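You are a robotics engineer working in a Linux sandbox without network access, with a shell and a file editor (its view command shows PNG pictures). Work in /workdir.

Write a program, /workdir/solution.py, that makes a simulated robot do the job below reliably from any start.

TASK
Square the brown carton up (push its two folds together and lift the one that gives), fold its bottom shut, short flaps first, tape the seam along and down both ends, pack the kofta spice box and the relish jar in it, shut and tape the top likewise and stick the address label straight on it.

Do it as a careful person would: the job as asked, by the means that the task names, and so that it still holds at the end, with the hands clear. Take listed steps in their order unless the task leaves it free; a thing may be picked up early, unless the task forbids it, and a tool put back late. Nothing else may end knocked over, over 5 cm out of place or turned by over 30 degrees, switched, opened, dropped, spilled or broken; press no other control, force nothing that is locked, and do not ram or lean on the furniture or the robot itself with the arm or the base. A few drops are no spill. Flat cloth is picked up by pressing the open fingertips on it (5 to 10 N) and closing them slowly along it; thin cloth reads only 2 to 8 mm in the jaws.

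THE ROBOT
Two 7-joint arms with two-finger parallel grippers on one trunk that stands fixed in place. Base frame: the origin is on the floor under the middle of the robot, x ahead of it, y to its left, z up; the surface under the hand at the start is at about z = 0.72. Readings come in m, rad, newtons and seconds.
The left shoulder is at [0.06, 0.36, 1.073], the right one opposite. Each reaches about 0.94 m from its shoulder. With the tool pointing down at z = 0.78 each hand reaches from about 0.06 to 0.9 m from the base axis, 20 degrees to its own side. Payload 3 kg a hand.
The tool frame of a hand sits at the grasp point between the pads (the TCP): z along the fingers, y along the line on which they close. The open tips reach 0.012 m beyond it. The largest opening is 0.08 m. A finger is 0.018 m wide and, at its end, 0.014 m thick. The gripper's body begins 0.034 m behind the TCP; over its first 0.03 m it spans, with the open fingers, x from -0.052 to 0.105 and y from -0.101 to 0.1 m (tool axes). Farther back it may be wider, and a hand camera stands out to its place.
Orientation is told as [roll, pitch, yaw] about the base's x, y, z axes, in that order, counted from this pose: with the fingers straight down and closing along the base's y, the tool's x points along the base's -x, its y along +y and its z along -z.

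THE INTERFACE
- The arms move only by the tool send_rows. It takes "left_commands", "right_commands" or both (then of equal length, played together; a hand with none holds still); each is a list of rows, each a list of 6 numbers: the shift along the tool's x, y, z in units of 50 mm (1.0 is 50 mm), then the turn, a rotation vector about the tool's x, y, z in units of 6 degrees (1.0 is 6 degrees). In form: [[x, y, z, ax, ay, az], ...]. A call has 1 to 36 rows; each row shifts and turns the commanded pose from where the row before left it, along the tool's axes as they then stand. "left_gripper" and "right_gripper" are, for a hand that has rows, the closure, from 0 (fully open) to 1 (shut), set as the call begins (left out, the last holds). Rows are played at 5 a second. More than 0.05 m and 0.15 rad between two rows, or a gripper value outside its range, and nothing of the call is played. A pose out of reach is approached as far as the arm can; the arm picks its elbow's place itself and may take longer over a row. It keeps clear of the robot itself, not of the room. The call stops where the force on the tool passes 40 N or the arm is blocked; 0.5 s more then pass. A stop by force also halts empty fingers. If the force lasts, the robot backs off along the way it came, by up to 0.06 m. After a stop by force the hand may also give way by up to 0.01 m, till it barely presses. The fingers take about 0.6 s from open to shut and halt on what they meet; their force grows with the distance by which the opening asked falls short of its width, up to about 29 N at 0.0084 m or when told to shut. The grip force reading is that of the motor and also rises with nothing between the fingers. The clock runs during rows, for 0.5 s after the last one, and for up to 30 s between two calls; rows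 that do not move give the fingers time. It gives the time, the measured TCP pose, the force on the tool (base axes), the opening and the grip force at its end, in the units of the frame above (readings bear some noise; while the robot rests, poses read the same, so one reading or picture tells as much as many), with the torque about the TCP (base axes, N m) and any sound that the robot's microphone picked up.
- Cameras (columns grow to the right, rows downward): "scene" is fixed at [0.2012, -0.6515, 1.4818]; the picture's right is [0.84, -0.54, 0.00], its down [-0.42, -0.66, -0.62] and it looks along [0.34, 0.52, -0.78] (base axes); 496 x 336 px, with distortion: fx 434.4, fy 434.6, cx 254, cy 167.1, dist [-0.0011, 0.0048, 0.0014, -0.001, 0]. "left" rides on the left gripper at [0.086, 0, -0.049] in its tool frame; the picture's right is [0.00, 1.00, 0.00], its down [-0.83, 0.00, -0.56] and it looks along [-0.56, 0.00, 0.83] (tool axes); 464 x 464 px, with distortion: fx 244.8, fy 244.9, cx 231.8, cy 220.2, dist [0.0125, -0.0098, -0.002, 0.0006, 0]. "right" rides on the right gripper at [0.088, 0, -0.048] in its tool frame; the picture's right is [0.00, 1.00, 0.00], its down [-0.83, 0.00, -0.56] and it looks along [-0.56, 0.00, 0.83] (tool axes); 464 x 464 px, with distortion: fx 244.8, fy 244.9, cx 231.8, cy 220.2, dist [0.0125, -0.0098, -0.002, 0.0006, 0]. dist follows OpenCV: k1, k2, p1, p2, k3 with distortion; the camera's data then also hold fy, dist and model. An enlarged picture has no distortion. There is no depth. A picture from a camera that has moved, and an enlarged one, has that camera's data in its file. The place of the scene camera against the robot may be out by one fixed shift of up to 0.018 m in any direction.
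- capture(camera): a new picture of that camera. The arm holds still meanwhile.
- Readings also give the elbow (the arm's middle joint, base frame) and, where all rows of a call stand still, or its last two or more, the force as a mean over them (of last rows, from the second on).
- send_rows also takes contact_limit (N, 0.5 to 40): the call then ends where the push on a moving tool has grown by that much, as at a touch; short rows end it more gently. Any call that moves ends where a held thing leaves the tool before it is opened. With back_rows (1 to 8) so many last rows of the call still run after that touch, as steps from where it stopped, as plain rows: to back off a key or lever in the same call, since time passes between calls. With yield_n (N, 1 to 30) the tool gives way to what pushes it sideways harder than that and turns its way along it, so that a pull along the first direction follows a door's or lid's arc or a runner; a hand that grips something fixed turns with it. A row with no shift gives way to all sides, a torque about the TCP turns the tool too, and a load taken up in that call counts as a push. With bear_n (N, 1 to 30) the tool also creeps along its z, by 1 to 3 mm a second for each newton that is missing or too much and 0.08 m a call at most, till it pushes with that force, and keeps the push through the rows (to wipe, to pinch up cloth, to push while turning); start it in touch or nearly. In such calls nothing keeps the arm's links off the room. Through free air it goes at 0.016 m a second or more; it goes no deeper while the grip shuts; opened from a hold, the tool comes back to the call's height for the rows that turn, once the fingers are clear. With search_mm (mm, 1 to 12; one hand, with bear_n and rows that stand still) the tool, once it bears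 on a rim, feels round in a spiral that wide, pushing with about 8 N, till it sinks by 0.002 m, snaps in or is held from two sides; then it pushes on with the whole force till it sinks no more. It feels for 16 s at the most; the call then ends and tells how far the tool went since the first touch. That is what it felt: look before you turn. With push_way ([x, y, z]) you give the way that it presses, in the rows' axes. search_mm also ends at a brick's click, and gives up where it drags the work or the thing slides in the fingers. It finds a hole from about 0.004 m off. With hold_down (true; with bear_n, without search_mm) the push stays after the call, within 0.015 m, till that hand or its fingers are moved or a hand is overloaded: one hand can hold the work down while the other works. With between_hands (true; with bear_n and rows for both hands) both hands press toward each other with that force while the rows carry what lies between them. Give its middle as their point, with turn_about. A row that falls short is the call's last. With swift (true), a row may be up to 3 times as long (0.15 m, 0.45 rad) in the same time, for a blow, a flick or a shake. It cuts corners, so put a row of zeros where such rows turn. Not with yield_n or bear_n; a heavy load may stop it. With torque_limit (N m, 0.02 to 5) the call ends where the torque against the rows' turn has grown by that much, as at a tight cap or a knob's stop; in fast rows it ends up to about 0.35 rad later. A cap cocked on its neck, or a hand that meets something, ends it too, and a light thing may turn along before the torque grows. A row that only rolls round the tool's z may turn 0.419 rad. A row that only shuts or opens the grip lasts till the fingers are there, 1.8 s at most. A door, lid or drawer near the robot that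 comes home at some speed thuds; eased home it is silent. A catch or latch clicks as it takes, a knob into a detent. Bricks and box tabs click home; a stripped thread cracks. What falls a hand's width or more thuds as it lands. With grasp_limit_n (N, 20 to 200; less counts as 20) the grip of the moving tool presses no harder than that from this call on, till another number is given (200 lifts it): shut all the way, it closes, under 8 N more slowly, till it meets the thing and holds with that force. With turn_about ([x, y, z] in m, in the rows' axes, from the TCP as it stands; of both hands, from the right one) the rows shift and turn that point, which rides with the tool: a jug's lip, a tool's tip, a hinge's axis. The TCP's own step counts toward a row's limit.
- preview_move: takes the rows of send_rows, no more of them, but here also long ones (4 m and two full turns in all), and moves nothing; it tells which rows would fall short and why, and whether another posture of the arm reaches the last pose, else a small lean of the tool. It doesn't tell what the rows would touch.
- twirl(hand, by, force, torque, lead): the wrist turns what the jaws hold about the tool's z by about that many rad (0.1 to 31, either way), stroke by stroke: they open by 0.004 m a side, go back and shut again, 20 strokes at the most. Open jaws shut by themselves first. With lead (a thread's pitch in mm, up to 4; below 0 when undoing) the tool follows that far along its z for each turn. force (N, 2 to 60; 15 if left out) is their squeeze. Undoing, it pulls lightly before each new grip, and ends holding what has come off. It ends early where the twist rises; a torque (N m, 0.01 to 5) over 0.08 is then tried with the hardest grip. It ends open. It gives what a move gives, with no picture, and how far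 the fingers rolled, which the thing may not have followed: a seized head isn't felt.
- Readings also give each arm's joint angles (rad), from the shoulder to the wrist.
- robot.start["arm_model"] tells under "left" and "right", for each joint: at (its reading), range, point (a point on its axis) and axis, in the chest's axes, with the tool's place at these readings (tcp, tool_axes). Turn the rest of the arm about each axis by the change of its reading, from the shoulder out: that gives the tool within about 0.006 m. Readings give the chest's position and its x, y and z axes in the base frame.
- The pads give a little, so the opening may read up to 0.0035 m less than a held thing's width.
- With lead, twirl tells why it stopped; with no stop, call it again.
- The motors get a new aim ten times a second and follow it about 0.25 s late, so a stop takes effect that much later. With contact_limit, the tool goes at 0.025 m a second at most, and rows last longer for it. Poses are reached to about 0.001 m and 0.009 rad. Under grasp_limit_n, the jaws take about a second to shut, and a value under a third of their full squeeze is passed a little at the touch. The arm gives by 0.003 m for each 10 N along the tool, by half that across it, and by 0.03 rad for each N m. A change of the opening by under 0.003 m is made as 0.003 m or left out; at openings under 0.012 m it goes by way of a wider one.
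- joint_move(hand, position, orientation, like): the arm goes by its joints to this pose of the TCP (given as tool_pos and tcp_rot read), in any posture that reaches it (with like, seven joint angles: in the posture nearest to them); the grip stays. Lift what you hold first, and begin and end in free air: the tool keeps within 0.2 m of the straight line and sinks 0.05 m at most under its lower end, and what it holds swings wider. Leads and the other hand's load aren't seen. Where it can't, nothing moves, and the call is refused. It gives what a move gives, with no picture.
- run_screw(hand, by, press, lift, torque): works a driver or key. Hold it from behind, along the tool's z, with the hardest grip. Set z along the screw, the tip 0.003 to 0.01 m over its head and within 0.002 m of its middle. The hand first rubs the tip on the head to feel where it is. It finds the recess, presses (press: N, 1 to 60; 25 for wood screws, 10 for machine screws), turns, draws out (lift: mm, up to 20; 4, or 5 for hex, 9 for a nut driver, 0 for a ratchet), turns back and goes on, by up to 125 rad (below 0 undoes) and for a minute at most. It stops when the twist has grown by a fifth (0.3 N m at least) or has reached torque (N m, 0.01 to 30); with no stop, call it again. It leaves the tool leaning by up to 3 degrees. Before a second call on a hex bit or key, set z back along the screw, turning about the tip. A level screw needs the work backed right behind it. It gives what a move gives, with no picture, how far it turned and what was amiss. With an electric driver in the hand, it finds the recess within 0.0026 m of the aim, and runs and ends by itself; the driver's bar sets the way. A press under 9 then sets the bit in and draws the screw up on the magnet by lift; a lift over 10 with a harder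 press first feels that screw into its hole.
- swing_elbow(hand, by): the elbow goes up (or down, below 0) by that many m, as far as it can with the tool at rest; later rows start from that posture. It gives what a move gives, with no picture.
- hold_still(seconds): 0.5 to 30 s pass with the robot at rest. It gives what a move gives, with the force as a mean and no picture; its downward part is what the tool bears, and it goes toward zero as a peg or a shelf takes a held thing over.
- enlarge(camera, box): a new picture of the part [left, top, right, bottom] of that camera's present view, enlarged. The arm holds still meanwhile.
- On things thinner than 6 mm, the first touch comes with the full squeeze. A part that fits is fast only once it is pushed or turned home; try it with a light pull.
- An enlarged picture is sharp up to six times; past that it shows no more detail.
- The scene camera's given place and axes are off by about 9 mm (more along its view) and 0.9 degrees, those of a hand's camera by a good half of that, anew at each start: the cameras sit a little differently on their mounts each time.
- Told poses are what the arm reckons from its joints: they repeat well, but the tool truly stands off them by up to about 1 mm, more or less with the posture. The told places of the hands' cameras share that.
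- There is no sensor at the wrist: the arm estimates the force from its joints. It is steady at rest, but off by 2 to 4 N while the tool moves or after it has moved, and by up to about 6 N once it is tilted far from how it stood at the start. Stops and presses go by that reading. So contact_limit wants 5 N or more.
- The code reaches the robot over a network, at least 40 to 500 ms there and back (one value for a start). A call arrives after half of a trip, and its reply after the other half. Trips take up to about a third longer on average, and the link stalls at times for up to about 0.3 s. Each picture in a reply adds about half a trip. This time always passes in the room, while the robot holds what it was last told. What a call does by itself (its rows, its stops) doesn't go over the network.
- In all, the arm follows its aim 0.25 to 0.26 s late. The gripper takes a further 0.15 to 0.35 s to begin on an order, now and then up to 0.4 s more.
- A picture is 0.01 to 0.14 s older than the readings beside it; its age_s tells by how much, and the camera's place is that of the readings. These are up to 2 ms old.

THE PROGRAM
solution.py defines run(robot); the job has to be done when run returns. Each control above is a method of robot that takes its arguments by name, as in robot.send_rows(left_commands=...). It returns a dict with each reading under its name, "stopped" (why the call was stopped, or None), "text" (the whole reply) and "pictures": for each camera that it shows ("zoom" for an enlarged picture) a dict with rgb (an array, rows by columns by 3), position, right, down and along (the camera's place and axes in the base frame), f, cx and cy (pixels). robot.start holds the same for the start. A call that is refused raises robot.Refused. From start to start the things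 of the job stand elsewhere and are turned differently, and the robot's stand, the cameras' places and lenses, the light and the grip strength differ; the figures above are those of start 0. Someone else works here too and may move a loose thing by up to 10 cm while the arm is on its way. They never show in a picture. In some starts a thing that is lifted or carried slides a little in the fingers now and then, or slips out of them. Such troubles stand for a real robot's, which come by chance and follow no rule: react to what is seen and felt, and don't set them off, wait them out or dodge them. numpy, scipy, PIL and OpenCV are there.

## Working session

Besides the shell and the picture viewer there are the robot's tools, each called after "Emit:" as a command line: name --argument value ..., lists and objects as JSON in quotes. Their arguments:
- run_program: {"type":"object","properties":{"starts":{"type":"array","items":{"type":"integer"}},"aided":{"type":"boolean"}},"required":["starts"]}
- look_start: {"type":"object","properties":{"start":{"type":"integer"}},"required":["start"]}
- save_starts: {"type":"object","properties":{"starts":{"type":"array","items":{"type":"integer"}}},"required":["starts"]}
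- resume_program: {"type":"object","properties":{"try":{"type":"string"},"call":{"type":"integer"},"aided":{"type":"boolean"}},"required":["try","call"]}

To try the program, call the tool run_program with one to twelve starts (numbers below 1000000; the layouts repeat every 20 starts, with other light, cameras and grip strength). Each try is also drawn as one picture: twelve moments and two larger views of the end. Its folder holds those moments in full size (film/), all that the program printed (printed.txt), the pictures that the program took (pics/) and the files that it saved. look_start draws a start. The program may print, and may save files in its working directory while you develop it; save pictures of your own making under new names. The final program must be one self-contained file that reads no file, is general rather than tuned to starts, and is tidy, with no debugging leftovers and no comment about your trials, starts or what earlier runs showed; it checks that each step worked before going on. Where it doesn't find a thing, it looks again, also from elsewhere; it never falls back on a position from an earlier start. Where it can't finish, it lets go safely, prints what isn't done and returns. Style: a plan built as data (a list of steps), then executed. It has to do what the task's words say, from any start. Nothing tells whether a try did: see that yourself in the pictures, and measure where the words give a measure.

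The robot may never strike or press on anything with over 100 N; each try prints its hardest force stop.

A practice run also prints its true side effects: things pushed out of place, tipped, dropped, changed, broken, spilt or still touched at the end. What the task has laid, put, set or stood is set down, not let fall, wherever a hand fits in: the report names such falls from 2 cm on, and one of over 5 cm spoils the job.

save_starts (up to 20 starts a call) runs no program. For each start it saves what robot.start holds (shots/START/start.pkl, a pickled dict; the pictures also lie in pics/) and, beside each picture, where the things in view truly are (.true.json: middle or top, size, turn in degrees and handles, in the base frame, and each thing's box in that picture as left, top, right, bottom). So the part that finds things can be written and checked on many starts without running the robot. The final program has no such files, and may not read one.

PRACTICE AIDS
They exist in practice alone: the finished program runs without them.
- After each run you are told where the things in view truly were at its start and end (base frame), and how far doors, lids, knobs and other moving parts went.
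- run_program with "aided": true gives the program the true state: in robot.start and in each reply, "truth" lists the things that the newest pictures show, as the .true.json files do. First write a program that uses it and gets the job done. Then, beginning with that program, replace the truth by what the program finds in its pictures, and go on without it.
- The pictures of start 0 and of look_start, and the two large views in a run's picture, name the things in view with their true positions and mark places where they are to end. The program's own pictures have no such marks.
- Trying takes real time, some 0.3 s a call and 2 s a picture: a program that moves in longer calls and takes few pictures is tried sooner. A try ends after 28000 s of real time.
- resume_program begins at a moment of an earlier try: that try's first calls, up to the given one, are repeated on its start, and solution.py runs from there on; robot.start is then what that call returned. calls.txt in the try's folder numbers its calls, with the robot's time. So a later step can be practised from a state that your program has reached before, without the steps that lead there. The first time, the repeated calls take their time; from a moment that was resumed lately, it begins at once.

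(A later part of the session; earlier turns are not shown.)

```bash
cd /workdir/dev; cat src/f_poses*
```

```text
# ---------------------------------------------------------------- where the hands go

DRIFT = 0.068                                                 # how far the carton slides while it is squared
ASKEW = turn(Y, -14)                                          # keeps the left wrist off the right shoulder as it lifts the carton
GUN_ASIDE = (0.0, 0.02, 0.04, 0.06, 0.08)                     # how far the gun may give way while the carton is turned over
GUN_GRIP = Pose(vec(-0.032, -0.0172, -0.003), FINGERS_DOWN)   # the hand, in the gun's axes


def pitched(way, pitch):
    """Tool axes with the fingers pointing that way and down by the pitch, one above the other."""
    return hand_axes(np.cross(Z, way), -way, 90 - pitch)


def squaring(base, angle, push, lift=0.0):
    """The fingertips at the two folds of the carton, which lies on a wall at `base` and is opened by the angle."""
    behind = CARD * sin(angle)
    if angle > 45:                                               # the rising wall must miss the left gripper
        behind = max(behind, 0.038 + CARD * sin(angle) - (0.059 - CARD * cos(angle)) * cos(angle) / sin(angle))
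    low = np.interp(angle, (15, 30, 50), (0.003, 0.0045, 0.006))
    left = base.at(push - LENGTH / 2 - behind, 0, TABLE + low)
    right = base.at(LENGTH / 2 + WIDTH * cos(angle) - push, 0, TABLE + CARD + WIDTH * sin(angle) + lift)
    return [Pose(point - R @ vec(-0.009, 0, TIP), R)
            for point, R in ((left, hand_axes(-base.along, lean=5)), (right, hand_axes(base.along, lean=4)))]


def drifted(flat, angle):
    """The carton is slid to the right as it opens, so that it has room to lean over to the left."""
    return flat.shifted(np.interp(angle, (30, 50, 90), (0, 0.04, 0.085)))


def roof_pinch(lying, shear, pitch):
    """The left hand round the edge of the lying carton's uppermost bottom flap."""
    edge = lying.at(WIDTH * cos(shear), -HEIGHT / 2 - FLAP, TABLE + 1.5 * CARD + WIDTH * sin(shear))
    R = pitched(lying.across, pitch)
    return Pose(edge + R @ vec(0, 0.011, 0.011), R @ ASKEW)


def down_to_roof(lying, shear):
    """The way there, steep at first."""
    return [roof_pinch(lying, shear, pitch).moved(Z * up - lying.across * back)
            for pitch, up, back in ((72, 0.13, 0.02), (64, 0.03, 0.016), (54, 0.006, 0.012), (48, 0, 0))]


def lifted_by_roof(pinch, lying):
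    """The way up from there, on which the carton swings round to hang."""
    return [Pose(pinch.p + (Z + lying.across * 0.6) * rise, pitched(lying.across, pitch) @ ASKEW)
            for rise, pitch in ((0.08, 48), (0.12, 55), (0.15, 75), (0.15, 90))]


def stood_down(place, tilt=0.0):
    """The left hand when the carton that hangs from it, askew and tilted, has its lowest edge where it is to stand."""
    pinch = Flap.of(place.shifted(0.02), RIM_INVERTED, LEFT_SIDE).pinch(-1)
    wall = place.across * 2 * SIDE + Z * (RIM_INVERTED - TABLE)
    return Pose(pinch.p + turn(place.along, tilt) @ wall - wall, pinch.R @ ASKEW)


def astride_corners(carton, shear, gap=0.0):
    """Both hands, a little open, each with its fingertips round a sharp corner of the inverted carton."""
    poses = []
    for side in (-1, 1):
        out, lean_way = heading(carton.yaw + 38) * side, heading(carton.yaw + 12) * side
        corner = carton.at(side * (END + SIDE * cos(shear)), side * SIDE * sin(shear), RIM_INVERTED - 0.03)
        poses.append(tip_at(corner + out * (gap - 0.005), hand_axes(out, lean_way, 47)))
    return poses


class Flap(NamedTuple):
    """An upper flap: the middle of its hinge, the way out of the carton and how far it is folded in."""
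    hinge: np.ndarray
    out: np.ndarray
    angle: float

    @classmethod
    def of(cls, carton, rim, which, angle=0.0):
        out, short = heading(carton.yaw + 90 * (which - 1)), which in (FAR_END, NEAR_END)
        return cls(carton.at(z=rim - SHORT_DROP * short) + out * (END_HINGE if short else SIDE_HINGE), out, angle)

    def pinch(self, camera_side):
        """The fingers round the middle of the flap's edge."""
        way, _ = flap_ways(self.out, self.angle)
        return Pose(self.hinge + way * (FLAP - 0.011), hand_axes(np.cross(self.out, Z) * camera_side, -self.out, self.angle))

    def on_edge(self, angle, R, push=0.0015):
        """The fingertips' end face on the flap's edge."""
        way, _ = flap_ways(self.out, angle)
        return tip_at(self.hinge + way * FLAP + self.out * CARD / 2 + R[:, 2] * push, R)

    def on_face(self, angle, radius, R, face=1, gap=0.0):
        """A fingertip on the flap's outer (1) or inner (-1) face."""
        way, normal = flap_ways(self.out, angle)
        return touching(self.hinge + way * radius + face * normal * (CARD / 2 + gap), face * normal, R)

    def beside_edge(self, angle, gap=0.0):
        """The side of the nearly upright fingers against the flap's edge."""
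        way, _ = flap_ways(self.out, angle)
        return Pose(self.hinge + way * FLAP + self.out * (0.011 + gap), hand_axes(self.out, lean=8))


def gun_on(carton, rim, along, up, pitch):
    """The right hand when the gun's roller is at that place over the seam, its handle raised by the pitch."""
    nose = carton.along * cos(pitch) - Z * sin(pitch)
    axes = np.column_stack([nose, np.cross(-carton.across, nose), -carton.across])
    return Pose(carton.at(along, 0, rim + up) + axes @ (GUN_GRIP.p - GUN_ROLLER), axes @ GUN_GRIP.R)


def astride_seam(carton, rim, along):
    """The left hand with one open finger on each long flap."""
    return Pose(carton.at(along, 0, rim + 0.006), hand_axes(carton.along * np.sign(along)))


def label_pinch(label, back=0.0):
    """The left hand round the label's overhanging end, or that far short of it."""
    return tip_at(label.at(0.017 - LABEL_LENGTH / 2 - back, 0, LABEL_Z), pitched(label.along, 40))


def label_held(carton, along, up, pitch):
    """The left hand with the label's near end at that place over the lid."""
    return tip_at(carton.at(along, LABEL_ACROSS, LID + up), pitched(carton.along, pitch))


def gun_blocks(hand):
    """The gun in the hand, as boxes."""
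    axes = hand.R @ GUN_GRIP.R.T
    origin = hand.p - axes @ GUN_GRIP.p - axes @ (Z * GUN_Z)
    return [Block(origin + axes @ b.centre, axes @ b.axes, b.half) for b in blocks_of("gun", Place(0, 0))]


def skimming(start, end):
    """The way from one pose of the hand to another on which the gun stays low; until it hangs, too low for its nose to droop."""
    poses = glide("right", start, end, 12)
    gaps = [np.interp(-pose.R[2, 2], (cos(70), cos(40)), (0.04, 0.003)) for pose in poses]
    lowest = [min(block.points(1)[:, 2].min() for block in gun_blocks(pose)) for pose in poses]
    return [pose.raised(TABLE + gap - z) for pose, gap, z in zip(poses, gaps, lowest)]


def squeezing(pivot, roll, push):
    """Both hands, nearly level, pressing on the long walls at the pivot (a place and its height)."""
    place, z = pivot
    up = turn(place.across, roll) @ Z
    poses = []
    for out, slant in ((place.across, 8 + roll / 6), (-place.across, 8)):
        fingers = -out * cos(slant) - up * sin(slant)
        camera = up * cos(slant) - out * sin(slant)
        R = np.column_stack([camera, np.cross(fingers, camera), fingers])
        poses.append(tip_at(place.at(z=z) + out * (SIDE - push + 0.009 * abs(sin(slant))), R))
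    return poses


def quarter_turn(start, end, corner, push=0.006):
    """The squeezed carton turned by 90 degrees, its lowest edge (along, below the pivot) just over the table."""
    pairs = [squeezing(start, -90, push)]
    for angle in np.linspace(0, 90, 16):
        place = Place(*(vec(*start[0]) + (vec(*end[0]) - start[0]) * angle / 90))
        pairs.append(squeezing((place, TABLE + 0.013 + corner[0] * sin(angle) + corner[1] * cos(angle)), angle - 90, push))
    return pairs + [squeezing(end, 0, push)]


def flip_turns(carton, goal):
    """Start, end and lowest edge of the two quarter turns that bring the inverted carton upright at the goal."""
    midway = goal._replace(yaw=min(goal.yaw, 12))
    return [((carton.shifted(-0.035), TABLE + 0.13), (midway.shifted(0.04), TABLE + END + 0.035), (END + 0.035, 0.13)),
            ((midway.shifted(0.002), TABLE + END + 0.02), (goal.shifted(0.02), TABLE + 0.087), (0.087, END + 0.02))]


def moving_grasps(name, place):
    """Ways to take a thing off the table, the plainest first."""
    if name == "gun":
        return [Pose(place.at(z=GUN_Z) + place.axes @ GUN_GRIP.p, place.axes @ GUN_GRIP.R)]
    if name == "jar":
        return [Pose(place.at(z=TABLE + 0.055), hand_axes(heading(yaw))) for yaw in range(0, 360, 20)]
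    return [Pose(place.at(along * end, 0, TABLE + 0.037), hand_axes(place.along * end, lean=lean))
            for along, lean in ((0, 0), (-0.015, 0), (0.015, 0), (-0.02, -25), (0.02, 15)) for end in (1, -1)]


def packing_grasp(name, place, camera_way, floor=0.0):
    """The hand on the jar or the box, leaning so that it can reach the carton's floor."""
    ahead, z, lean = (0.0, 0.052, 34) if name == "jar" else (0.005, 0.033, 34)
    return Pose(place.at(z=TABLE + floor + z) + camera_way * ahead, hand_axes(camera_way, lean=-lean))


def packing_grasps(name, place):
    ways = [heading(yaw) for yaw in range(0, 360, 20)] if name == "jar" else [place.along, -place.along]
    return [packing_grasp(name, place, way) for way in ways]


# ---------------------------------------------------------------- room to work in

@lru_cache
def hand_shape(opening):
    return np.concatenate([block.points() for block in hand_blocks(Pose(np.zeros(3), np.eye(3)), opening)])


def hand_points(poses, opening=0.0):
    return np.concatenate([pose.p + hand_shape(opening) @ pose.R.T for pose in poses])


def face_points(faces):
    u, v = np.reshape(np.meshgrid(*[np.linspace(0, 1, 14)] * 2), (2, -1, 1))
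    return np.concatenate([face[0] + u * (face[1] - face[0]) + v * (face[3] - face[0]) for face in faces])


def underside(*clouds):
    """The lowest of the points over each bit of the table."""
    points = np.concatenate(clouds)
    points = points[np.argsort(points[:, 2])]
    _, first = np.unique(np.floor(points[:, :2] / 0.012) @ (1, 1000), return_index=True)
    return points[first]


def placed(points, place):
    return place.at(z=0) + points @ place.axes.T


def clearance(points, blocks):
    """The least gap between the points and the blocks, up to 0.05."""
    low, high = points.min(0), points.max(0)
    near = [b for b in blocks if np.linalg.norm(b.centre - np.clip(b.centre, low, high)) < np.linalg.norm(b.half) + 0.05]
    return min([0.05] + [block.distance(points).min() for block in near])


def reach_margin(hand, poses):
    """How far the poses stay within the arm's reach, the wrist's turn and clear of the other arm's shoulder."""
    margins = []
    for pose in poses:
        stretch = np.linalg.norm(pose.wrist - SHOULDER[hand])
        twist = twist_and_lean(hand, pose)[0] - yaw_of(pose.p - SHOULDER[hand]) - (45 if hand == "right" else -45)
        margins += [stretch - 0.3, 0.775 - stretch, (155 - abs(twist)) / 1000,
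                    np.linalg.norm(pose.wrist - SHOULDER[hand] * (1, -1, 1)) - 0.2]
    return min(margins)


def sheet_room(*places):
    """The flat carton at those places, counted as thick so that an overlap with anything shows in full."""
    points = underside(*[face_points(lying_faces(place)) for place in places])
    return np.concatenate([points, points + Z * 0.022])


def corners_between(start, goal):
    """Where the flat carton turns the corner if it is slid first lengthwise, or first crosswise."""
    along, across, _ = (goal.at() - start.at()) @ start.axes
    return start.shifted(along), start.shifted(0, across)


def squaring_room():
    """What the hands and the carton sweep through while it is squared and stood up, in the flat carton's axes."""
    flat = Place(0, 0)
    lying = flat.shifted(DRIFT)
    hands = [pose for angle in (2, 15, 30, 50, 90) for pose in squaring(drifted(flat, angle), angle, -0.01)]
    return np.concatenate([sheet_room(flat), underside(hand_points(hands + down_to_roof(lying, 88), 0.056),
                                                       face_points(lying_faces((*lying, 110)) + lying_faces((*lying, 137))))])


def standing_room():
    """The same while it is stood down, hanging askew, and turned."""
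    return underside(*[face_points(standing_faces((*place, *OPEN), RIM_INVERTED))
                       for place in ((0, 0, 0, 72), (0, 0.015, 0, 97), (0, 0, -35, 90))])


def taping_extremes(carton, rim):
    return [gun_on(carton, rim, *way) for way in ((0.14, -0.06, 84), (-0.133, 0, 40), (-0.133, -0.06, 58))]


def working_room(yaw):
    """The same for all that is done to the carton at its working place, which has that yaw."""
    carton = Place(0, 0, yaw)
    hands = [pose for turning in flip_turns(carton, carton) for pair in quarter_turn(*turning, -0.015)[1::4] for pose in pair]
    guns = taping_extremes(carton, RIM_UPRIGHT)
    return underside(hand_points(hands, 0.048), hand_points(guns, 0.022),
                     face_points(standing_faces((*carton, 90, *OPEN), RIM_INVERTED)),
                     *[block.points() for pose in guns for block in gun_blocks(pose)])
```

```bash
cd /workdir/dev; cat src/y_plan* src/h_scene*
```

```text
# ---------------------------------------------------------------- the plan

class Step(NamedTuple):
    name: str
    action: Callable
    done: Callable          # tells from the latest pictures whether the step has worked
    back: int = 0           # how many earlier steps are checked again before another try
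    tries: int = 3


def seen(what):
    return lambda job: what in job.seen_done


def at_spot(job, spot, shift, twist):
    return job.carton.distance(job.spots[spot]) < shift and abs(job.carton.yaw - job.spots[spot].yaw) < twist


def folded(flaps, least=-90, most=135):
    return lambda job: all(least < job.flaps[which] < most for which in flaps)


def ready_to_shut(job):
    return folded(LONG, -25)(job) and (folded(SHORT, 45)(job) or job.flaps[list(LONG)].max() > 25)


PLAN = [
    Step("look over the table", survey, seen("survey")),
    Step("make room", clear_room, room_is_clear, tries=6),
    Step("lay the flat carton clear", slide_flat, lambda job: job.shear > 6 or at_spot(job, "square", 0.008, 4), 1, 5),
    Step("square the carton up", square_up, lambda job: job.shear > 60, 2, 4),
    Step("stand it bottom up", stand_up, lambda job: job.rim, 1),
    Step("true its corners", true_up, lambda job: job.shear > 88.5, tries=6),
    Step("fold the bottom's short flaps", fold_short_flaps_together, folded(SHORT, 50), 1, 4),
    Step("turn it for taping", turn_to_work, lambda job: at_spot(job, "work", 0.015, 6) or folded(LONG, 20)(job)),
    Step("fold the bottom's long flaps", fold_long_flaps, folded(LONG, 25), 1),
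    Step("tape the bottom", tape_seam, seen(RIM_INVERTED), tries=7),
    Step("turn it upright", turn_over, lambda job: job.rim == RIM_UPRIGHT),
    Step("spread the top open", splay_long_flaps, folded(LONG, most=-42)),
    Step("pack the spice box", partial(pack, name="box", side=1), seen("box"), tries=5),
    Step("pack the relish jar", partial(pack, name="jar", side=-1), seen("jar"), tries=5),
    Step("fold the top's far short flap", partial(fold_short_flap, hand="right", which=FAR_END), folded([FAR_END], 50)),
    Step("fold the top's near short flap", partial(fold_short_flap, hand="left", which=NEAR_END), folded([NEAR_END], 50)),
    Step("raise the top's long flaps", raise_long_flaps, ready_to_shut, 5),
    Step("fold the top's long flaps", fold_long_flaps, folded(LONG, 25), 1),
    Step("tape the top", tape_seam, seen(RIM_UPRIGHT), tries=7),
    Step("make room for labelling", push_aside, lambda job: max(labelling_shift(job)) < 0.015),
    Step("peel the label off", peel_label, lambda job: job.label_in_hand, tries=4),
    Step("lay the label on the lid", lay_label, lambda job: not job.label_in_hand, tries=2),
    Step("press the label on", press_label, seen("label"), tries=2),
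]


def put_back(job):
    """Sets down what is still held, where it was to go."""
    arms, (name, hand, rest) = job.arms, job.held
    if not still_held(job):
        release(job)
    elif name == "gun" and np.linalg.norm(arms.aim[hand].p - rest.p) > 0.02:
        lay_gun_back(job, spare=0.09)
    else:
        if arms.aim[hand].p[2] > rest.p[2] + 0.05:
            arms.rise(hand, height=0.98)
            arms.fly(hand, rest.at_height(0.98), step=0.035, spin=6)
        set_down(job, rest)


def let_go(job):
    """Empties the hands, at worst right where they are, and takes them up."""
    arms = job.arms
    for _ in range(3):
        with suppress(Trouble):
            if job.held:
                put_back(job)
    if job.held:
        _, hand, rest = job.held
        with suppress(Trouble):
            arms.go(hand, arms.aim[hand].at_height(rest.p[2]), contact_limit=8)
        release(job)
    for hand in HANDS:
        with suppress(Trouble):
            arms.rise(hand)
    for hand in HANDS:
        with suppress(Trouble):
            if arms.aim[hand].p[2] < 1.0:                 # it couldn't go straight up
                arms.go(hand, arms.aim[hand].moved(heading(yaw_of(PARK[hand].p - arms.aim[hand].p)) * 0.05))
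                arms.rise(hand)


def take_stock(job):
    """Lets go, and looks where the carton is now, and whatever else has been in the hands."""
    let_go(job)
    if "survey" in job.seen_done:
        job.park()
        job.find_carton()
        for name in set(job.places) - set(job.shapes) - job.seen_done:
            if job.inside is None or name == "gun" or not now_inside(job, name):
                job.seek(name)


def perform(job, step):
    try:
        if max(map(job.arms.twist, HANDS)) > 25:
            job.park()
        step.action(job)
    except TROUBLES as trouble:
        print(f"Trouble on trying to {step.name}: {trouble}")
        try:
            take_stock(job)
        except TROUBLES:
            take_stock(job)


def run(robot):
    job, number, tried = Job(robot), 0, Counter()
    try:
        while number < len(PLAN):
            step = PLAN[number]
            if step.done(job):
                number += 1
                continue
            tried[number] += 1
            require(tried[number] <= step.tries, "it doesn't work")
            perform(job, step)
            if not step.done(job):
                number -= step.back
        print("The carton is packed, taped and labelled.")
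    except TROUBLES as trouble:
        let_go(job)
        print(f"Stopped, as {trouble}. Not done:", "; ".join(step.name for step in PLAN[number:]))

# ---------------------------------------------------------------- what is where

KEEPER = {"carton": "right", "gun": "right", "leaflet": "right", "label": "left", "jar": "left", "box": "left"}
PARK = {"left": Pose(vec(0.40, 0.25, 1.08), hand_axes(heading(135))),
        "right": Pose(vec(0.45, -0.52, 1.08), hand_axes(heading(-135)))}
PARK_JOINTS = {"left": [0.31, -0.61, 0.0, 2.63, 0.0, 1.12, -0.47], "right": [-0.39, -0.39, 0.0, 2.45, 0.0, 1.08, -1.18]}
ASIDE = {"left": Pose(vec(0.3, 0.68, 1.1), hand_axes(-X)),                   # while the other hand works on its side
         "right": Pose(vec(0.16, -0.76, 1.08), hand_axes(heading(-170)))}


class Job:
    """The arms, and what their cameras have shown so far."""

    def __init__(self, robot):
        self.arms = Arms(robot)
        self.mounts = {hand: np.zeros(6) for hand in HANDS}
        self.greys = dict.fromkeys(HANDS)
        self.table = None
        self.places, self.shapes = {}, {}          # of the things on the table
        self.spots = {}                            # where the carton is to be squared, stood up and worked on
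        self.needed = None                         # points of the room that this takes
        self.rim = None                            # height of the carton's upper hinges, once it stands
        self.shear, self.flaps = 2.0, OPEN         # the angle between its walls, and those of its upper flaps
        self.inside = None                         # how it looked inside when the last thing had been packed
        self.seen_done = set()                     # the things found, the seams taped, the things packed, the label stuck
        self.gun_home = None                       # where the gun belongs, until it has been laid back
        self.gun_aside = 0.0                       # how far to the right of there it was last laid
        self.barred = []                           # grasps on the way to which the hand has met something
        self.label_in_hand = False
        self.held = None                           # what is held, by which hand, and a pose to set it down in

    @property
    def carton(self):
        return self.places["carton"]

    def flap(self, which):
        return Flap.of(self.carton, self.rim, which, self.flaps[which])

    def note(self, name, place, shape=None):
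        self.places[name], self.shapes[name] = place, shape or blocks_of(name, place)

    def blocks_besides(self, *names):
        return [block for name, shape in self.shapes.items() if name not in names for block in shape]

    def table_margin(self, points):
        """How far the points lie inside the table's front and left edges."""
        return (((points - self.table.at()) @ self.table.axes)[..., :2] * (1, -1)).min()

    def rightward(self, place, way):
        """The place, shifted to the right along the table's front edge."""
        return Place(*(place.at() - self.table.across * way)[:2], place.yaw)

    def park(self):
        """Takes the hands out of the way, true to their aim and with the elbows on top, where they keep clear of each other."""
        with suppress(Trouble):
            self.arms.rise()
            self.arms.fly_both([PARK[hand] for hand in HANDS])
        for hand in HANDS:
            with suppress(Trouble):
                self.untwist(hand)

    def untwist(self, hand):
        try:
            self.arms.take_posture(hand, PARK[hand], PARK_JOINTS[hand])
        except Trouble:                            # it is easier from where the upper arm stands upright
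            upright = SHOULDER[hand] + heading(yaw_of(PARK[hand].p - SHOULDER[hand])) * 0.47
            self.arms.fly(hand, Pose(upright, PARK[hand].R))
            self.arms.lift_elbow(hand, 0.2)
            self.arms.take_posture(hand, PARK[hand], PARK_JOINTS[hand])

    def look(self, hand):
        view = View(self.arms.picture(hand), self.mounts[hand], self.greys[hand])
        self.greys[hand] = view.grey
        self.arms.settle(hand)
        for each in HANDS:
            view.hide(hand_blocks(self.arms.pose(each), self.arms.width(each), whole=each != hand))
        return view

    def look_from(self, hand, pose):
        self.arms.fly(hand, pose, rest=1)
        return self.look(hand)

    def seek(self, name, views=(), near=None, roughly=False):
        """Finds a thing in the views; failing that, from one lookout after another."""
        hand = KEEPER[name]
        side = 1 if hand == "left" else -1
        lookouts = [viewpoint(vec(x, y * side - 0.1, 1.17), vec(x + 0.12, y * side - 0.1, TABLE), 0)
                    for x, y in ((0.36, 0.2), (0.58, 0.2), (0.55, 0.42), (0.36, 0.42))]
        others = [face for block in self.blocks_besides(name) for face in block.faces()]
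        place = find(name, views, near, others, roughly) if views else None
        for lookout in lookouts:
            if place is None:
                self.arms.rise()
                self.arms.fly_both([lookout if each == hand else PARK[each] for each in HANDS], rest=1)
                place = find(name, [self.look(hand)], None, others, roughly)
        require(place, f"the {name} is nowhere to be seen")
        self.note(name, place)
        return place

    def confirm(self, name, hand):
        """Places the thing more exactly from close by. If it has been moved, looks for it and gives up the move."""
        before = self.places[name]
        values, found = fit_outline([self.look(hand)], LOOKS[name].outline, before, (0.01, 0.01, 5), (20, 12, 7, 4, 2.5))
        if found < 0.25 or before.distance(Place(*values)) > 0.012:
            self.arms.rise(hand, rest=1)
            self.seek(name, [self.look(hand)], near=before)
            raise Trouble(f"the {name} is not where it was")
        self.note(name, Place(*values))

    def watch(self, target, yaws=(135, -105)):
        """A view of the target from either side."""
        self.arms.rise(height=target[2] + 0.12)
        poses = [Pose(target + heading(yaw) * 0.17 + Z * 0.23, hand_axes(heading(yaw))) for yaw in yaws]
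        self.arms.fly_both(list(map(within_reach, HANDS, poses)), grips=(int(self.label_in_hand), 0), rest=1)
        return [self.look(hand) for hand in HANDS]

    def measure_lying(self, guess, shear):
        """Places the carton that lies on its side, and finds how far it is opened."""
        views = self.watch(guess.at(z=TABLE + 0.17))
        values, found = max((fit_outline(views, LYING, (*guess, start), (0.03, 0.03, 10, 15), (20, 12, 7, 4, 2.5))
                             for start in (shear, 55, 20)), key=lambda fit: fit[1])
        require(found > 0.3, "the carton doesn't lie as expected")
        place, self.shear = Place(*values[:3]), values[3]
        self.note("carton", place, [Block.standing(place, (-0.115, 0.15), (-0.127, 0.127), (0, 0.16))])

    def measure_standing(self, flaps=None, guess=None, views=None):
        """Places the standing carton, and finds the angles of its walls and upper flaps. Returns the views."""
        guess, flaps = guess or self.carton, self.flaps if flaps is None else flaps
        views = views or self.watch(guess.at(z=self.rim))
        values, found = fit_standing(views, self.rim, guess, self.shear, flaps)
        if found < 0.5:
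            chart = Chart(guess.x + vec(-0.3, 0.3), guess.y + vec(-0.3, 0.3), 0.005)
            rough, _ = chart.best_place(chart.mean(views, lambda v: v.card, self.rim - 0.02) ** 2,
                                        lambda p: [quad(p.at(-END, -SIDE), p.along * 2 * END, p.across * 2 * SIDE)],
                                        guess.yaw + np.arange(-40, 41, 8))
            values, found = max((values, found), fit_standing(views, self.rim, rough, self.shear, flaps), key=lambda fit: fit[1])
        require(found > 0.3, "the carton doesn't stand as expected")
        place, self.shear, self.flaps = Place(*values[:3]), values[3], values[4:]
        self.note("carton", place, [standing_block(place, self.rim, -min(self.flaps))])
        return views

    def find_carton(self):
        if self.rim:
            self.measure_standing(SHUT if self.rim in self.seen_done else None)
        elif self.shear > 6:
            self.measure_lying(self.carton, self.shear)
        else:
            middle = self.carton.at(0.075)
            middle[0] = min(middle[0], 0.68)
            self.arms.rise()
            self.seek("carton", [self.look_from("right", viewpoint(middle + vec(-0.11, 0, 0.36), middle, 0))], near=self.carton)


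def survey(job):
    """Finds all things, and from several views of two of them, how the cameras sit on their mounts."""
    arms = job.arms
    job.shapes.clear()
    job.greys = dict.fromkeys(HANDS)
    arms.fly_both([viewpoint(vec(0.42, y, 1.2), vec(0.56, y, TABLE), 0) for y in (0.12, -0.4)], grips=(0, 0), rest=1)
    views = {hand: [job.look(hand)] for hand in HANDS}
    carton = job.seek("carton", views["left"] + views["right"], roughly=True)
    label = job.seek("label", views["left"], roughly=True)
    for hand, side, target in (("right", 1, carton.at(0.075)), ("left", -1, (carton.at(-0.1) + label.at()) / 2)):
        target[0] = min(target[0], 0.66)
        for yaw, offset in ((0, vec(-0.12, 0.02, 0.33)), (90, vec(-0.03, -0.11, 0.36)), (160, vec(0.06, -0.05, 0.36))):
            views[hand].append(job.look_from(hand, viewpoint(target + offset * (1, side, 1), target, yaw * side)))
        arms.fly(hand, PARK[hand])
        job.mounts[hand] = fit_mount(views[hand], [(LYING, carton), (LABEL, label)])
    job.table = find_table(views["left"] + views["right"])
    for name in ("carton", "label", "gun", "leaflet", "jar", "box"):
        job.seek(name, views["left"] + views["right"] if name == "leaflet" else views[KEEPER[name]])
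    job.seen_done.add("survey")
```

```bash
cd /workdir/dev; W=220 ./lg.sh 120_start247 160 190; cat build.py; cat lg.sh; ls /workdir; ls /workdir/runs 2>/dev/null | tail -5
```

```text
120_start247
"""build.py final | build.py [upto] [try step]"""
import sys,glob,pickle,base64,numpy as np
src=''.join(open(f).read().rstrip('\n')+'\n\n' for f in sorted(glob.glob('/workdir/dev/src/[a-y]_*.py'))).rstrip('\n')+'\n'
a=sys.argv[1:]
if a[:1]!=['final']:
    upto=int(a[0]) if a else 99; first=0; state=''; call=0
    if len(a)>1:
        first=int(a[-1]); call,st=pickle.load(open(f'/workdir/runs/{a[1]}/state{a[2]}.pkl','rb')); state=base64.b64encode(pickle.dumps(st)).decode()
        print('resume',a[1],'call',call)
    m=pickle.load(open('/workdir/shots/1/start.pkl','rb'))['arm_model']
    jr={h:np.array(m[h]['range']).T.tolist() for h in ('left','right')}
    src+=f"\nUPTO={upto}; FIRST={first}; CALL0={call}; STATE={state!r}; SAVE_VIEWS=True; AIDED_LOOK=True; JOINT_RANGES={jr}\n"+open('/workdir/dev/tail.py').read()
    import os
    if os.path.exists('/workdir/dev/extra.py'): src+=open('/workdir/dev/extra.py').read()
compile(src,'solution.py','exec'); open('/workdir/solution.py','w').write(src); print(len(src.split('\n')),'lines')
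#!/bin/bash
# lg.sh [dir-pattern] [from step] [to step]
cd /workdir/runs; d=$(ls -d ${1:-}*_start* 2>/dev/null | tail -1); [ -d "$1" ] && d=$1; echo $d
awk -v a=${2:-0} -v b=${3:-99} '/^== /{k=$2} k>=a&&k<=b' $d/log.txt | grep -v -E "^ +look|watch:|^[0-9]+ [0-9]+s rise:" | sed -E 's/<action:[0-9]+//; s/ -0( |$)/ 0\1/g; s/ -0( |$)/ 0\1/g; s/ (label|gun|leaflet)=\([^)]*\)(\[[^]]*\])?//g' | cut -c1-${W:-210}
dev
m0.png
m1.png
pics
runs
shots
solution.py
start0
119_start246
119_start247
119_start248
119_start249
120_start247
```

```bash
cd /workdir/dev; W=260 ./lg.sh 120_start247 10 10; cat /workdir/runs/119_start247/printed.txt; sed -n 1,400p /workdir/runs/119_start247/calls.txt | tail -75 | cut -c1-200; cat kin.py | head -120
```

```text
120_start247
== 10 turn it upright (call 170)
171 384s turn_over:1605 |L 396 -164 909 F 4 3 1 w47.7 e36 j5:0.16 tw1.0 |R 500 -348 911 F 0 -1 -4 w48.0 e2 | = 
172 385s turn_over:1608 |L 396 -164 849 F 4 3 0 w47.7 e39 j5:0.24 tw0.8 |R 500 -349 851 F 0 -2 -3 w48.0 e2 | = 
173 386s turn_over:1609 |L 404 -177 849 F -8 15 6 w47.4 e40 j5:0.23 tw0.8 |R 492 -338 851 F 9 -15 -3 w48.0 e2 | c 443 -171 846 y-149 t90 w87 t 0 0 0 1 
174 390s turn_over:1610 |L 490 -139 881 F -2 15 -2 w47.7 e65 tw1.3 |R 527 -319 884 F 6 -13 -2 w48.0 e-3 | c 490 -155 840 y142 t90 w87 t 0 0 0 1 
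175 392s turn_over:1611 |L 490 -140 874 F 3 3 1 w47.7 e65 tw1.3 |R 527 -320 877 F 0 -2 -5 w48.0 e-3 | c 490 -154 834 y-79 t92 w87 t 0 0 0 1  STOP stopped in row 6 (left hand): the force on the tool changed by as much as was asked; the c
176 393s turn_over:1612 |L 488 -122 870 F 3 2 2 w47.7 e65 tw1.2 |R 531 -330 870 F 1 0 -1 w48.0 e-4 | c 490 -154 834 y-79 t93 w87 t 0 0 0 1 
177 396s turn_over:1608 |L 452 -130 854 F 3 2 -1 w47.7 e48 tw1.0 |R 492 -339 853 F 1 0 -2 w48.0 e1 | = 
178 398s turn_over:1609 |L 456 -144 854 F -2 19 7 w47.0 e47 tw1.0 |R 489 -325 854 F 2 -15 1 w48.6 e2 | c 492 -152 834 y-79 t92 w88 t 0 0 0 1 
179 402s turn_over:1610 |L 440 -147 820 F -9 14 -2 w48.0 e73 j5:0.20 tw1.1 |R 534 -304 822 F 11 -12 -4 w48.3 e-2 | c 429 -171 783 y29 t88 w88 t 0 0 0 1 
180 404s turn_over:1611 |L 440 -147 809 F 3 4 1 w47.7 e73 j5:0.23 tw1.1 |R 535 -305 810 F 1 -1 -3 w48.0 e-2 | c 429 -171 772 y29 t90 w88 t 0 0 0 1  STOP stopped in row 9 (left hand): the force on the tool changed by as much as was asked; the c
181 405s turn_over:1612 |L 434 -132 809 F 2 2 0 w47.7 e73 j5:0.23 tw1.1 |R 540 -317 809 F 0 1 -2 w48.0 e-3 | = 
182 409s turn_over:1614 |L 415 -134 1040 F 3 1 1 w47.7 e27 j5:0.11 tw1.4 |R 527 -337 1039 F 2 0 -4 w48.0 e5 | = 
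   cpu 4s  carton=(0.469,-0.237,30)[-0,-0,1] jar=(0.550,0.150,0)[0,-0] box=(0.405,0.079,60)[-0,-0,-0] sh 92 fl 2 0 2 2 | c 429 -171 772 y29 t90 w88 t 0 0 0 1
Trouble on trying to make room: stopped in row 5 (left hand): the held thing left the tool; the commanded pose is now the measured one
Trouble on trying to tape the bottom: left hand out of reach, approached as far as the arm can: row 10 (row 10: the arm would meet the other arm; short by 0.031 m and 0.0 rad)
Trouble on trying to turn it upright: left hand out of reach, approached as far as the arm can: row 16 (row 16: joint 5 at its end (1 is at the shoulder); short by 0.011 m and 0.052 rad)
Trouble on trying to turn it upright: left hand out of reach, approached as far as the arm can: row 16 (row 16: joint 5 at its end (1 is at the shoulder); short by 0.011 m and 0.052 rad)
Trouble on trying to turn it upright: left hand out of reach, approached as far as the arm can: row 16 (row 16: joint 5 at its end (1 is at the shoulder); short by 0.011 m and 0.052 rad)
Stopped, as it doesn't work. Not done: turn it upright; spread the top open; pack the spice box; pack the relish jar; fold the top's far short flap; fold the top's near short flap; raise the top's long flaps; fold the top's long flaps; tape the top; make room for labelling; peel the label off; lay the label on the lid; press the label on
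168 379.8 s capture
169 387.3 s send_rows
170 387.4 s capture
171 390.6 s send_rows
172 391.4 s joint_move
173 392.3 s joint_move
174 396.1 s send_rows
175 399.2 s send_rows
176 399.3 s capture
177 400.6 s send_rows
178 400.8 s capture
179 404.1 s send_rows
180 406.3 s send_rows
181 406.4 s capture
182 412.1 s send_rows
183 414.7 s send_rows
184 417.5 s send_rows
185 419.3 s send_rows
186 419.4 s capture
187 421.8 s send_rows
188 421.9 s capture
189 422.9 s swing_elbow
190 424.6 s send_rows
191 430.4 s send_rows
192 433.8 s send_rows
193 436.6 s send_rows
194 437.6 s send_rows
195 441.4 s send_rows
196 447.0 s send_rows
197 452.2 s send_rows
198 456.4 s send_rows
199 459.2 s send_rows
200 463.4 s send_rows
201 467.2 s send_rows
202 470.0 s send_rows
203 471.2 s send_rows
204 473.5 s send_rows
205 475.1 s send_rows
206 482.4 s send_rows
207 483.6 s send_rows
208 485.8 s send_rows
209 487.6 s send_rows
210 490.0 s send_rows
211 490.1 s capture
212 490.2 s capture
213 494.6 s send_rows
214 496.0 s joint_move
215 497.2 s joint_move
216 501.0 s send_rows
217 504.8 s send_rows
218 505.6 s joint_move
219 506.4 s joint_move
220 508.8 s send_rows
221 508.9 s capture
222 509.0 s capture
223 512.0 s send_rows
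224 512.8 s joint_move
225 513.6 s joint_move
226 517.5 s send_rows
227 521.5 s send_rows
228 522.3 s joint_move
229 523.2 s joint_move
230 525.7 s send_rows
231 525.8 s capture
232 526.0 s capture
233 528.8 s send_rows
234 529.6 s joint_move
235 530.4 s joint_move
236 534.3 s send_rows
237 538.1 s send_rows
238 538.9 s joint_move
239 539.8 s joint_move
240 542.2 s send_rows
241 542.3 s capture
242 542.4 s capture
from base import *
import pickle
_s=pickle.load(open('/workdir/shots/1/start.pkl','rb'))
class Arm:
    def __init__(s,h,start=_s):
        m=start['arm_model'][h]; s.at=V(*m['at']); s.lo,s.hi=np.array(m['range']).T
        s.P=np.array(m['point']); s.A=np.array([unit(a) for a in m['axis']]); s.t=V(*m['tcp']); s.R=np.array(m['tool_axes'])
        s.C=V(*start['chest position']); s.q0=V(*start[h+'_joint angles'])
        s.R=s.R.T if np.abs(s.R.T-rpy_to_R(start[h+'_tcp_rot'])).sum()<np.abs(s.R-rpy_to_R(start[h+'_tcp_rot'])).sum() else s.R
    def fk(s,q):
        R=np.eye(3); t=s.C.copy(); pts=[]; ax=[]
        Rs=Rot.from_rotvec(s.A*(q-s.at)[:,None]).as_matrix()
        for i in range(7):
            pts.append(R@s.P[i]+t); ax.append(R@s.A[i])
            t=t+R@(s.P[i]-Rs[i]@s.P[i]); R=R@Rs[i]
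        return R@s.t+t,R@s.R,np.array(pts),np.array(ax)
    def ik(s,q,p,R,n=30,null=0.05):
        q=q.copy()
        for it in range(n):
            pc,Rc,pts,ax=s.fk(q)
            e=np.r_[p-pc,0.3*Rot.from_matrix(R@Rc.T).as_rotvec()]
            J=np.vstack([np.cross(ax,pc-pts).T,0.3*ax.T])
            m=np.minimum(q-s.lo,s.hi-q); w=np.clip(m/0.3,0.02,1)
            Jw=J*w; dq=w*(Jw.T@np.linalg.solve(Jw@Jw.T+1e-4*np.eye(6),e))
            if it<n-6:
                g=1/np.maximum(q-s.lo,0.05)**2-1/np.maximum(s.hi-q,0.05)**2
                v=np.linalg.svd(J)[2][-1]; dq+=v*np.clip(null*(v@g),-0.02,0.02)
            dq*=min(1,0.2/max(np.abs(dq).max(),1e-9))
            q=np.clip(q+dq,s.lo,s.hi)
        pc,Rc,pts,ax=s.fk(q)
        return q,np.linalg.norm(p-pc),np.degrees(np.linalg.norm(Rot.from_matrix(R@Rc.T).as_rotvec()))
    def follow(s,q,way,step=0.04,turn=8,show=False,n=10):
        p,R=s.fk(q)[:2]; worst=(9,None); err=0
        for k,(p1,R1) in enumerate(way):
            rv=Rot.from_matrix(R.T@R1).as_rotvec(); m=max(1,int(np.ceil(max(np.linalg.norm(p1-p)/step,np.degrees(np.linalg.norm(rv))/turn))))
            for i in range(1,m+1):
                q,e1,e2=s.ik(q,p+(p1-p)*i/m,R@Rot.from_rotvec(rv*i/m).as_matrix(),n)
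                mg=np.minimum(q-s.lo,s.hi-q); err=max(err,e1+e2*0.002)
                if mg.min()<worst[0]: worst=(round(mg.min(),2),int(mg.argmin())+1,k)
            p,R=p1,R1
            if show: pts=s.fk(q)[2]; print(k,q.round(2),'err',round(e1,4),round(e2,1),'elbow',pts[3].round(2),'wrist',pts[4].round(2))
        return q,worst,round(err,4)
if __name__=='__main__':
    L,Rr=Arm('left'),Arm('right')
    print(L.fk(V(-0.583, 1.08, 1.372, 1.625, -0.024, 1.218, -0.62))[:3]); print(Rr.fk(V(-0.372, 0.49, 0.105, 1.552, 0.552, 1.946, -1.534))[:3])
    c=V(0.554,-0.316,0.7985); a=-Y; Rc=np.column_stack([a,np.cross(Z,a),Z]); dn=(-0.012,0.04); U=(-1,1); al=43
    for arm,sd in ((L,-1),(Rr,1)):
        print(arm.follow(arm.q0,[squeeze_pose(c+Z*z,Rc,sd,dn,U,al,-0.02) for z in (0.12,0.1,0.05,0)]+[squeeze_pose(V(0.55,-0.2,0.89),rot(a,-t)@Rc,sd,dn,U,al,0) for t in (0,30,60,90)],show=True))
```

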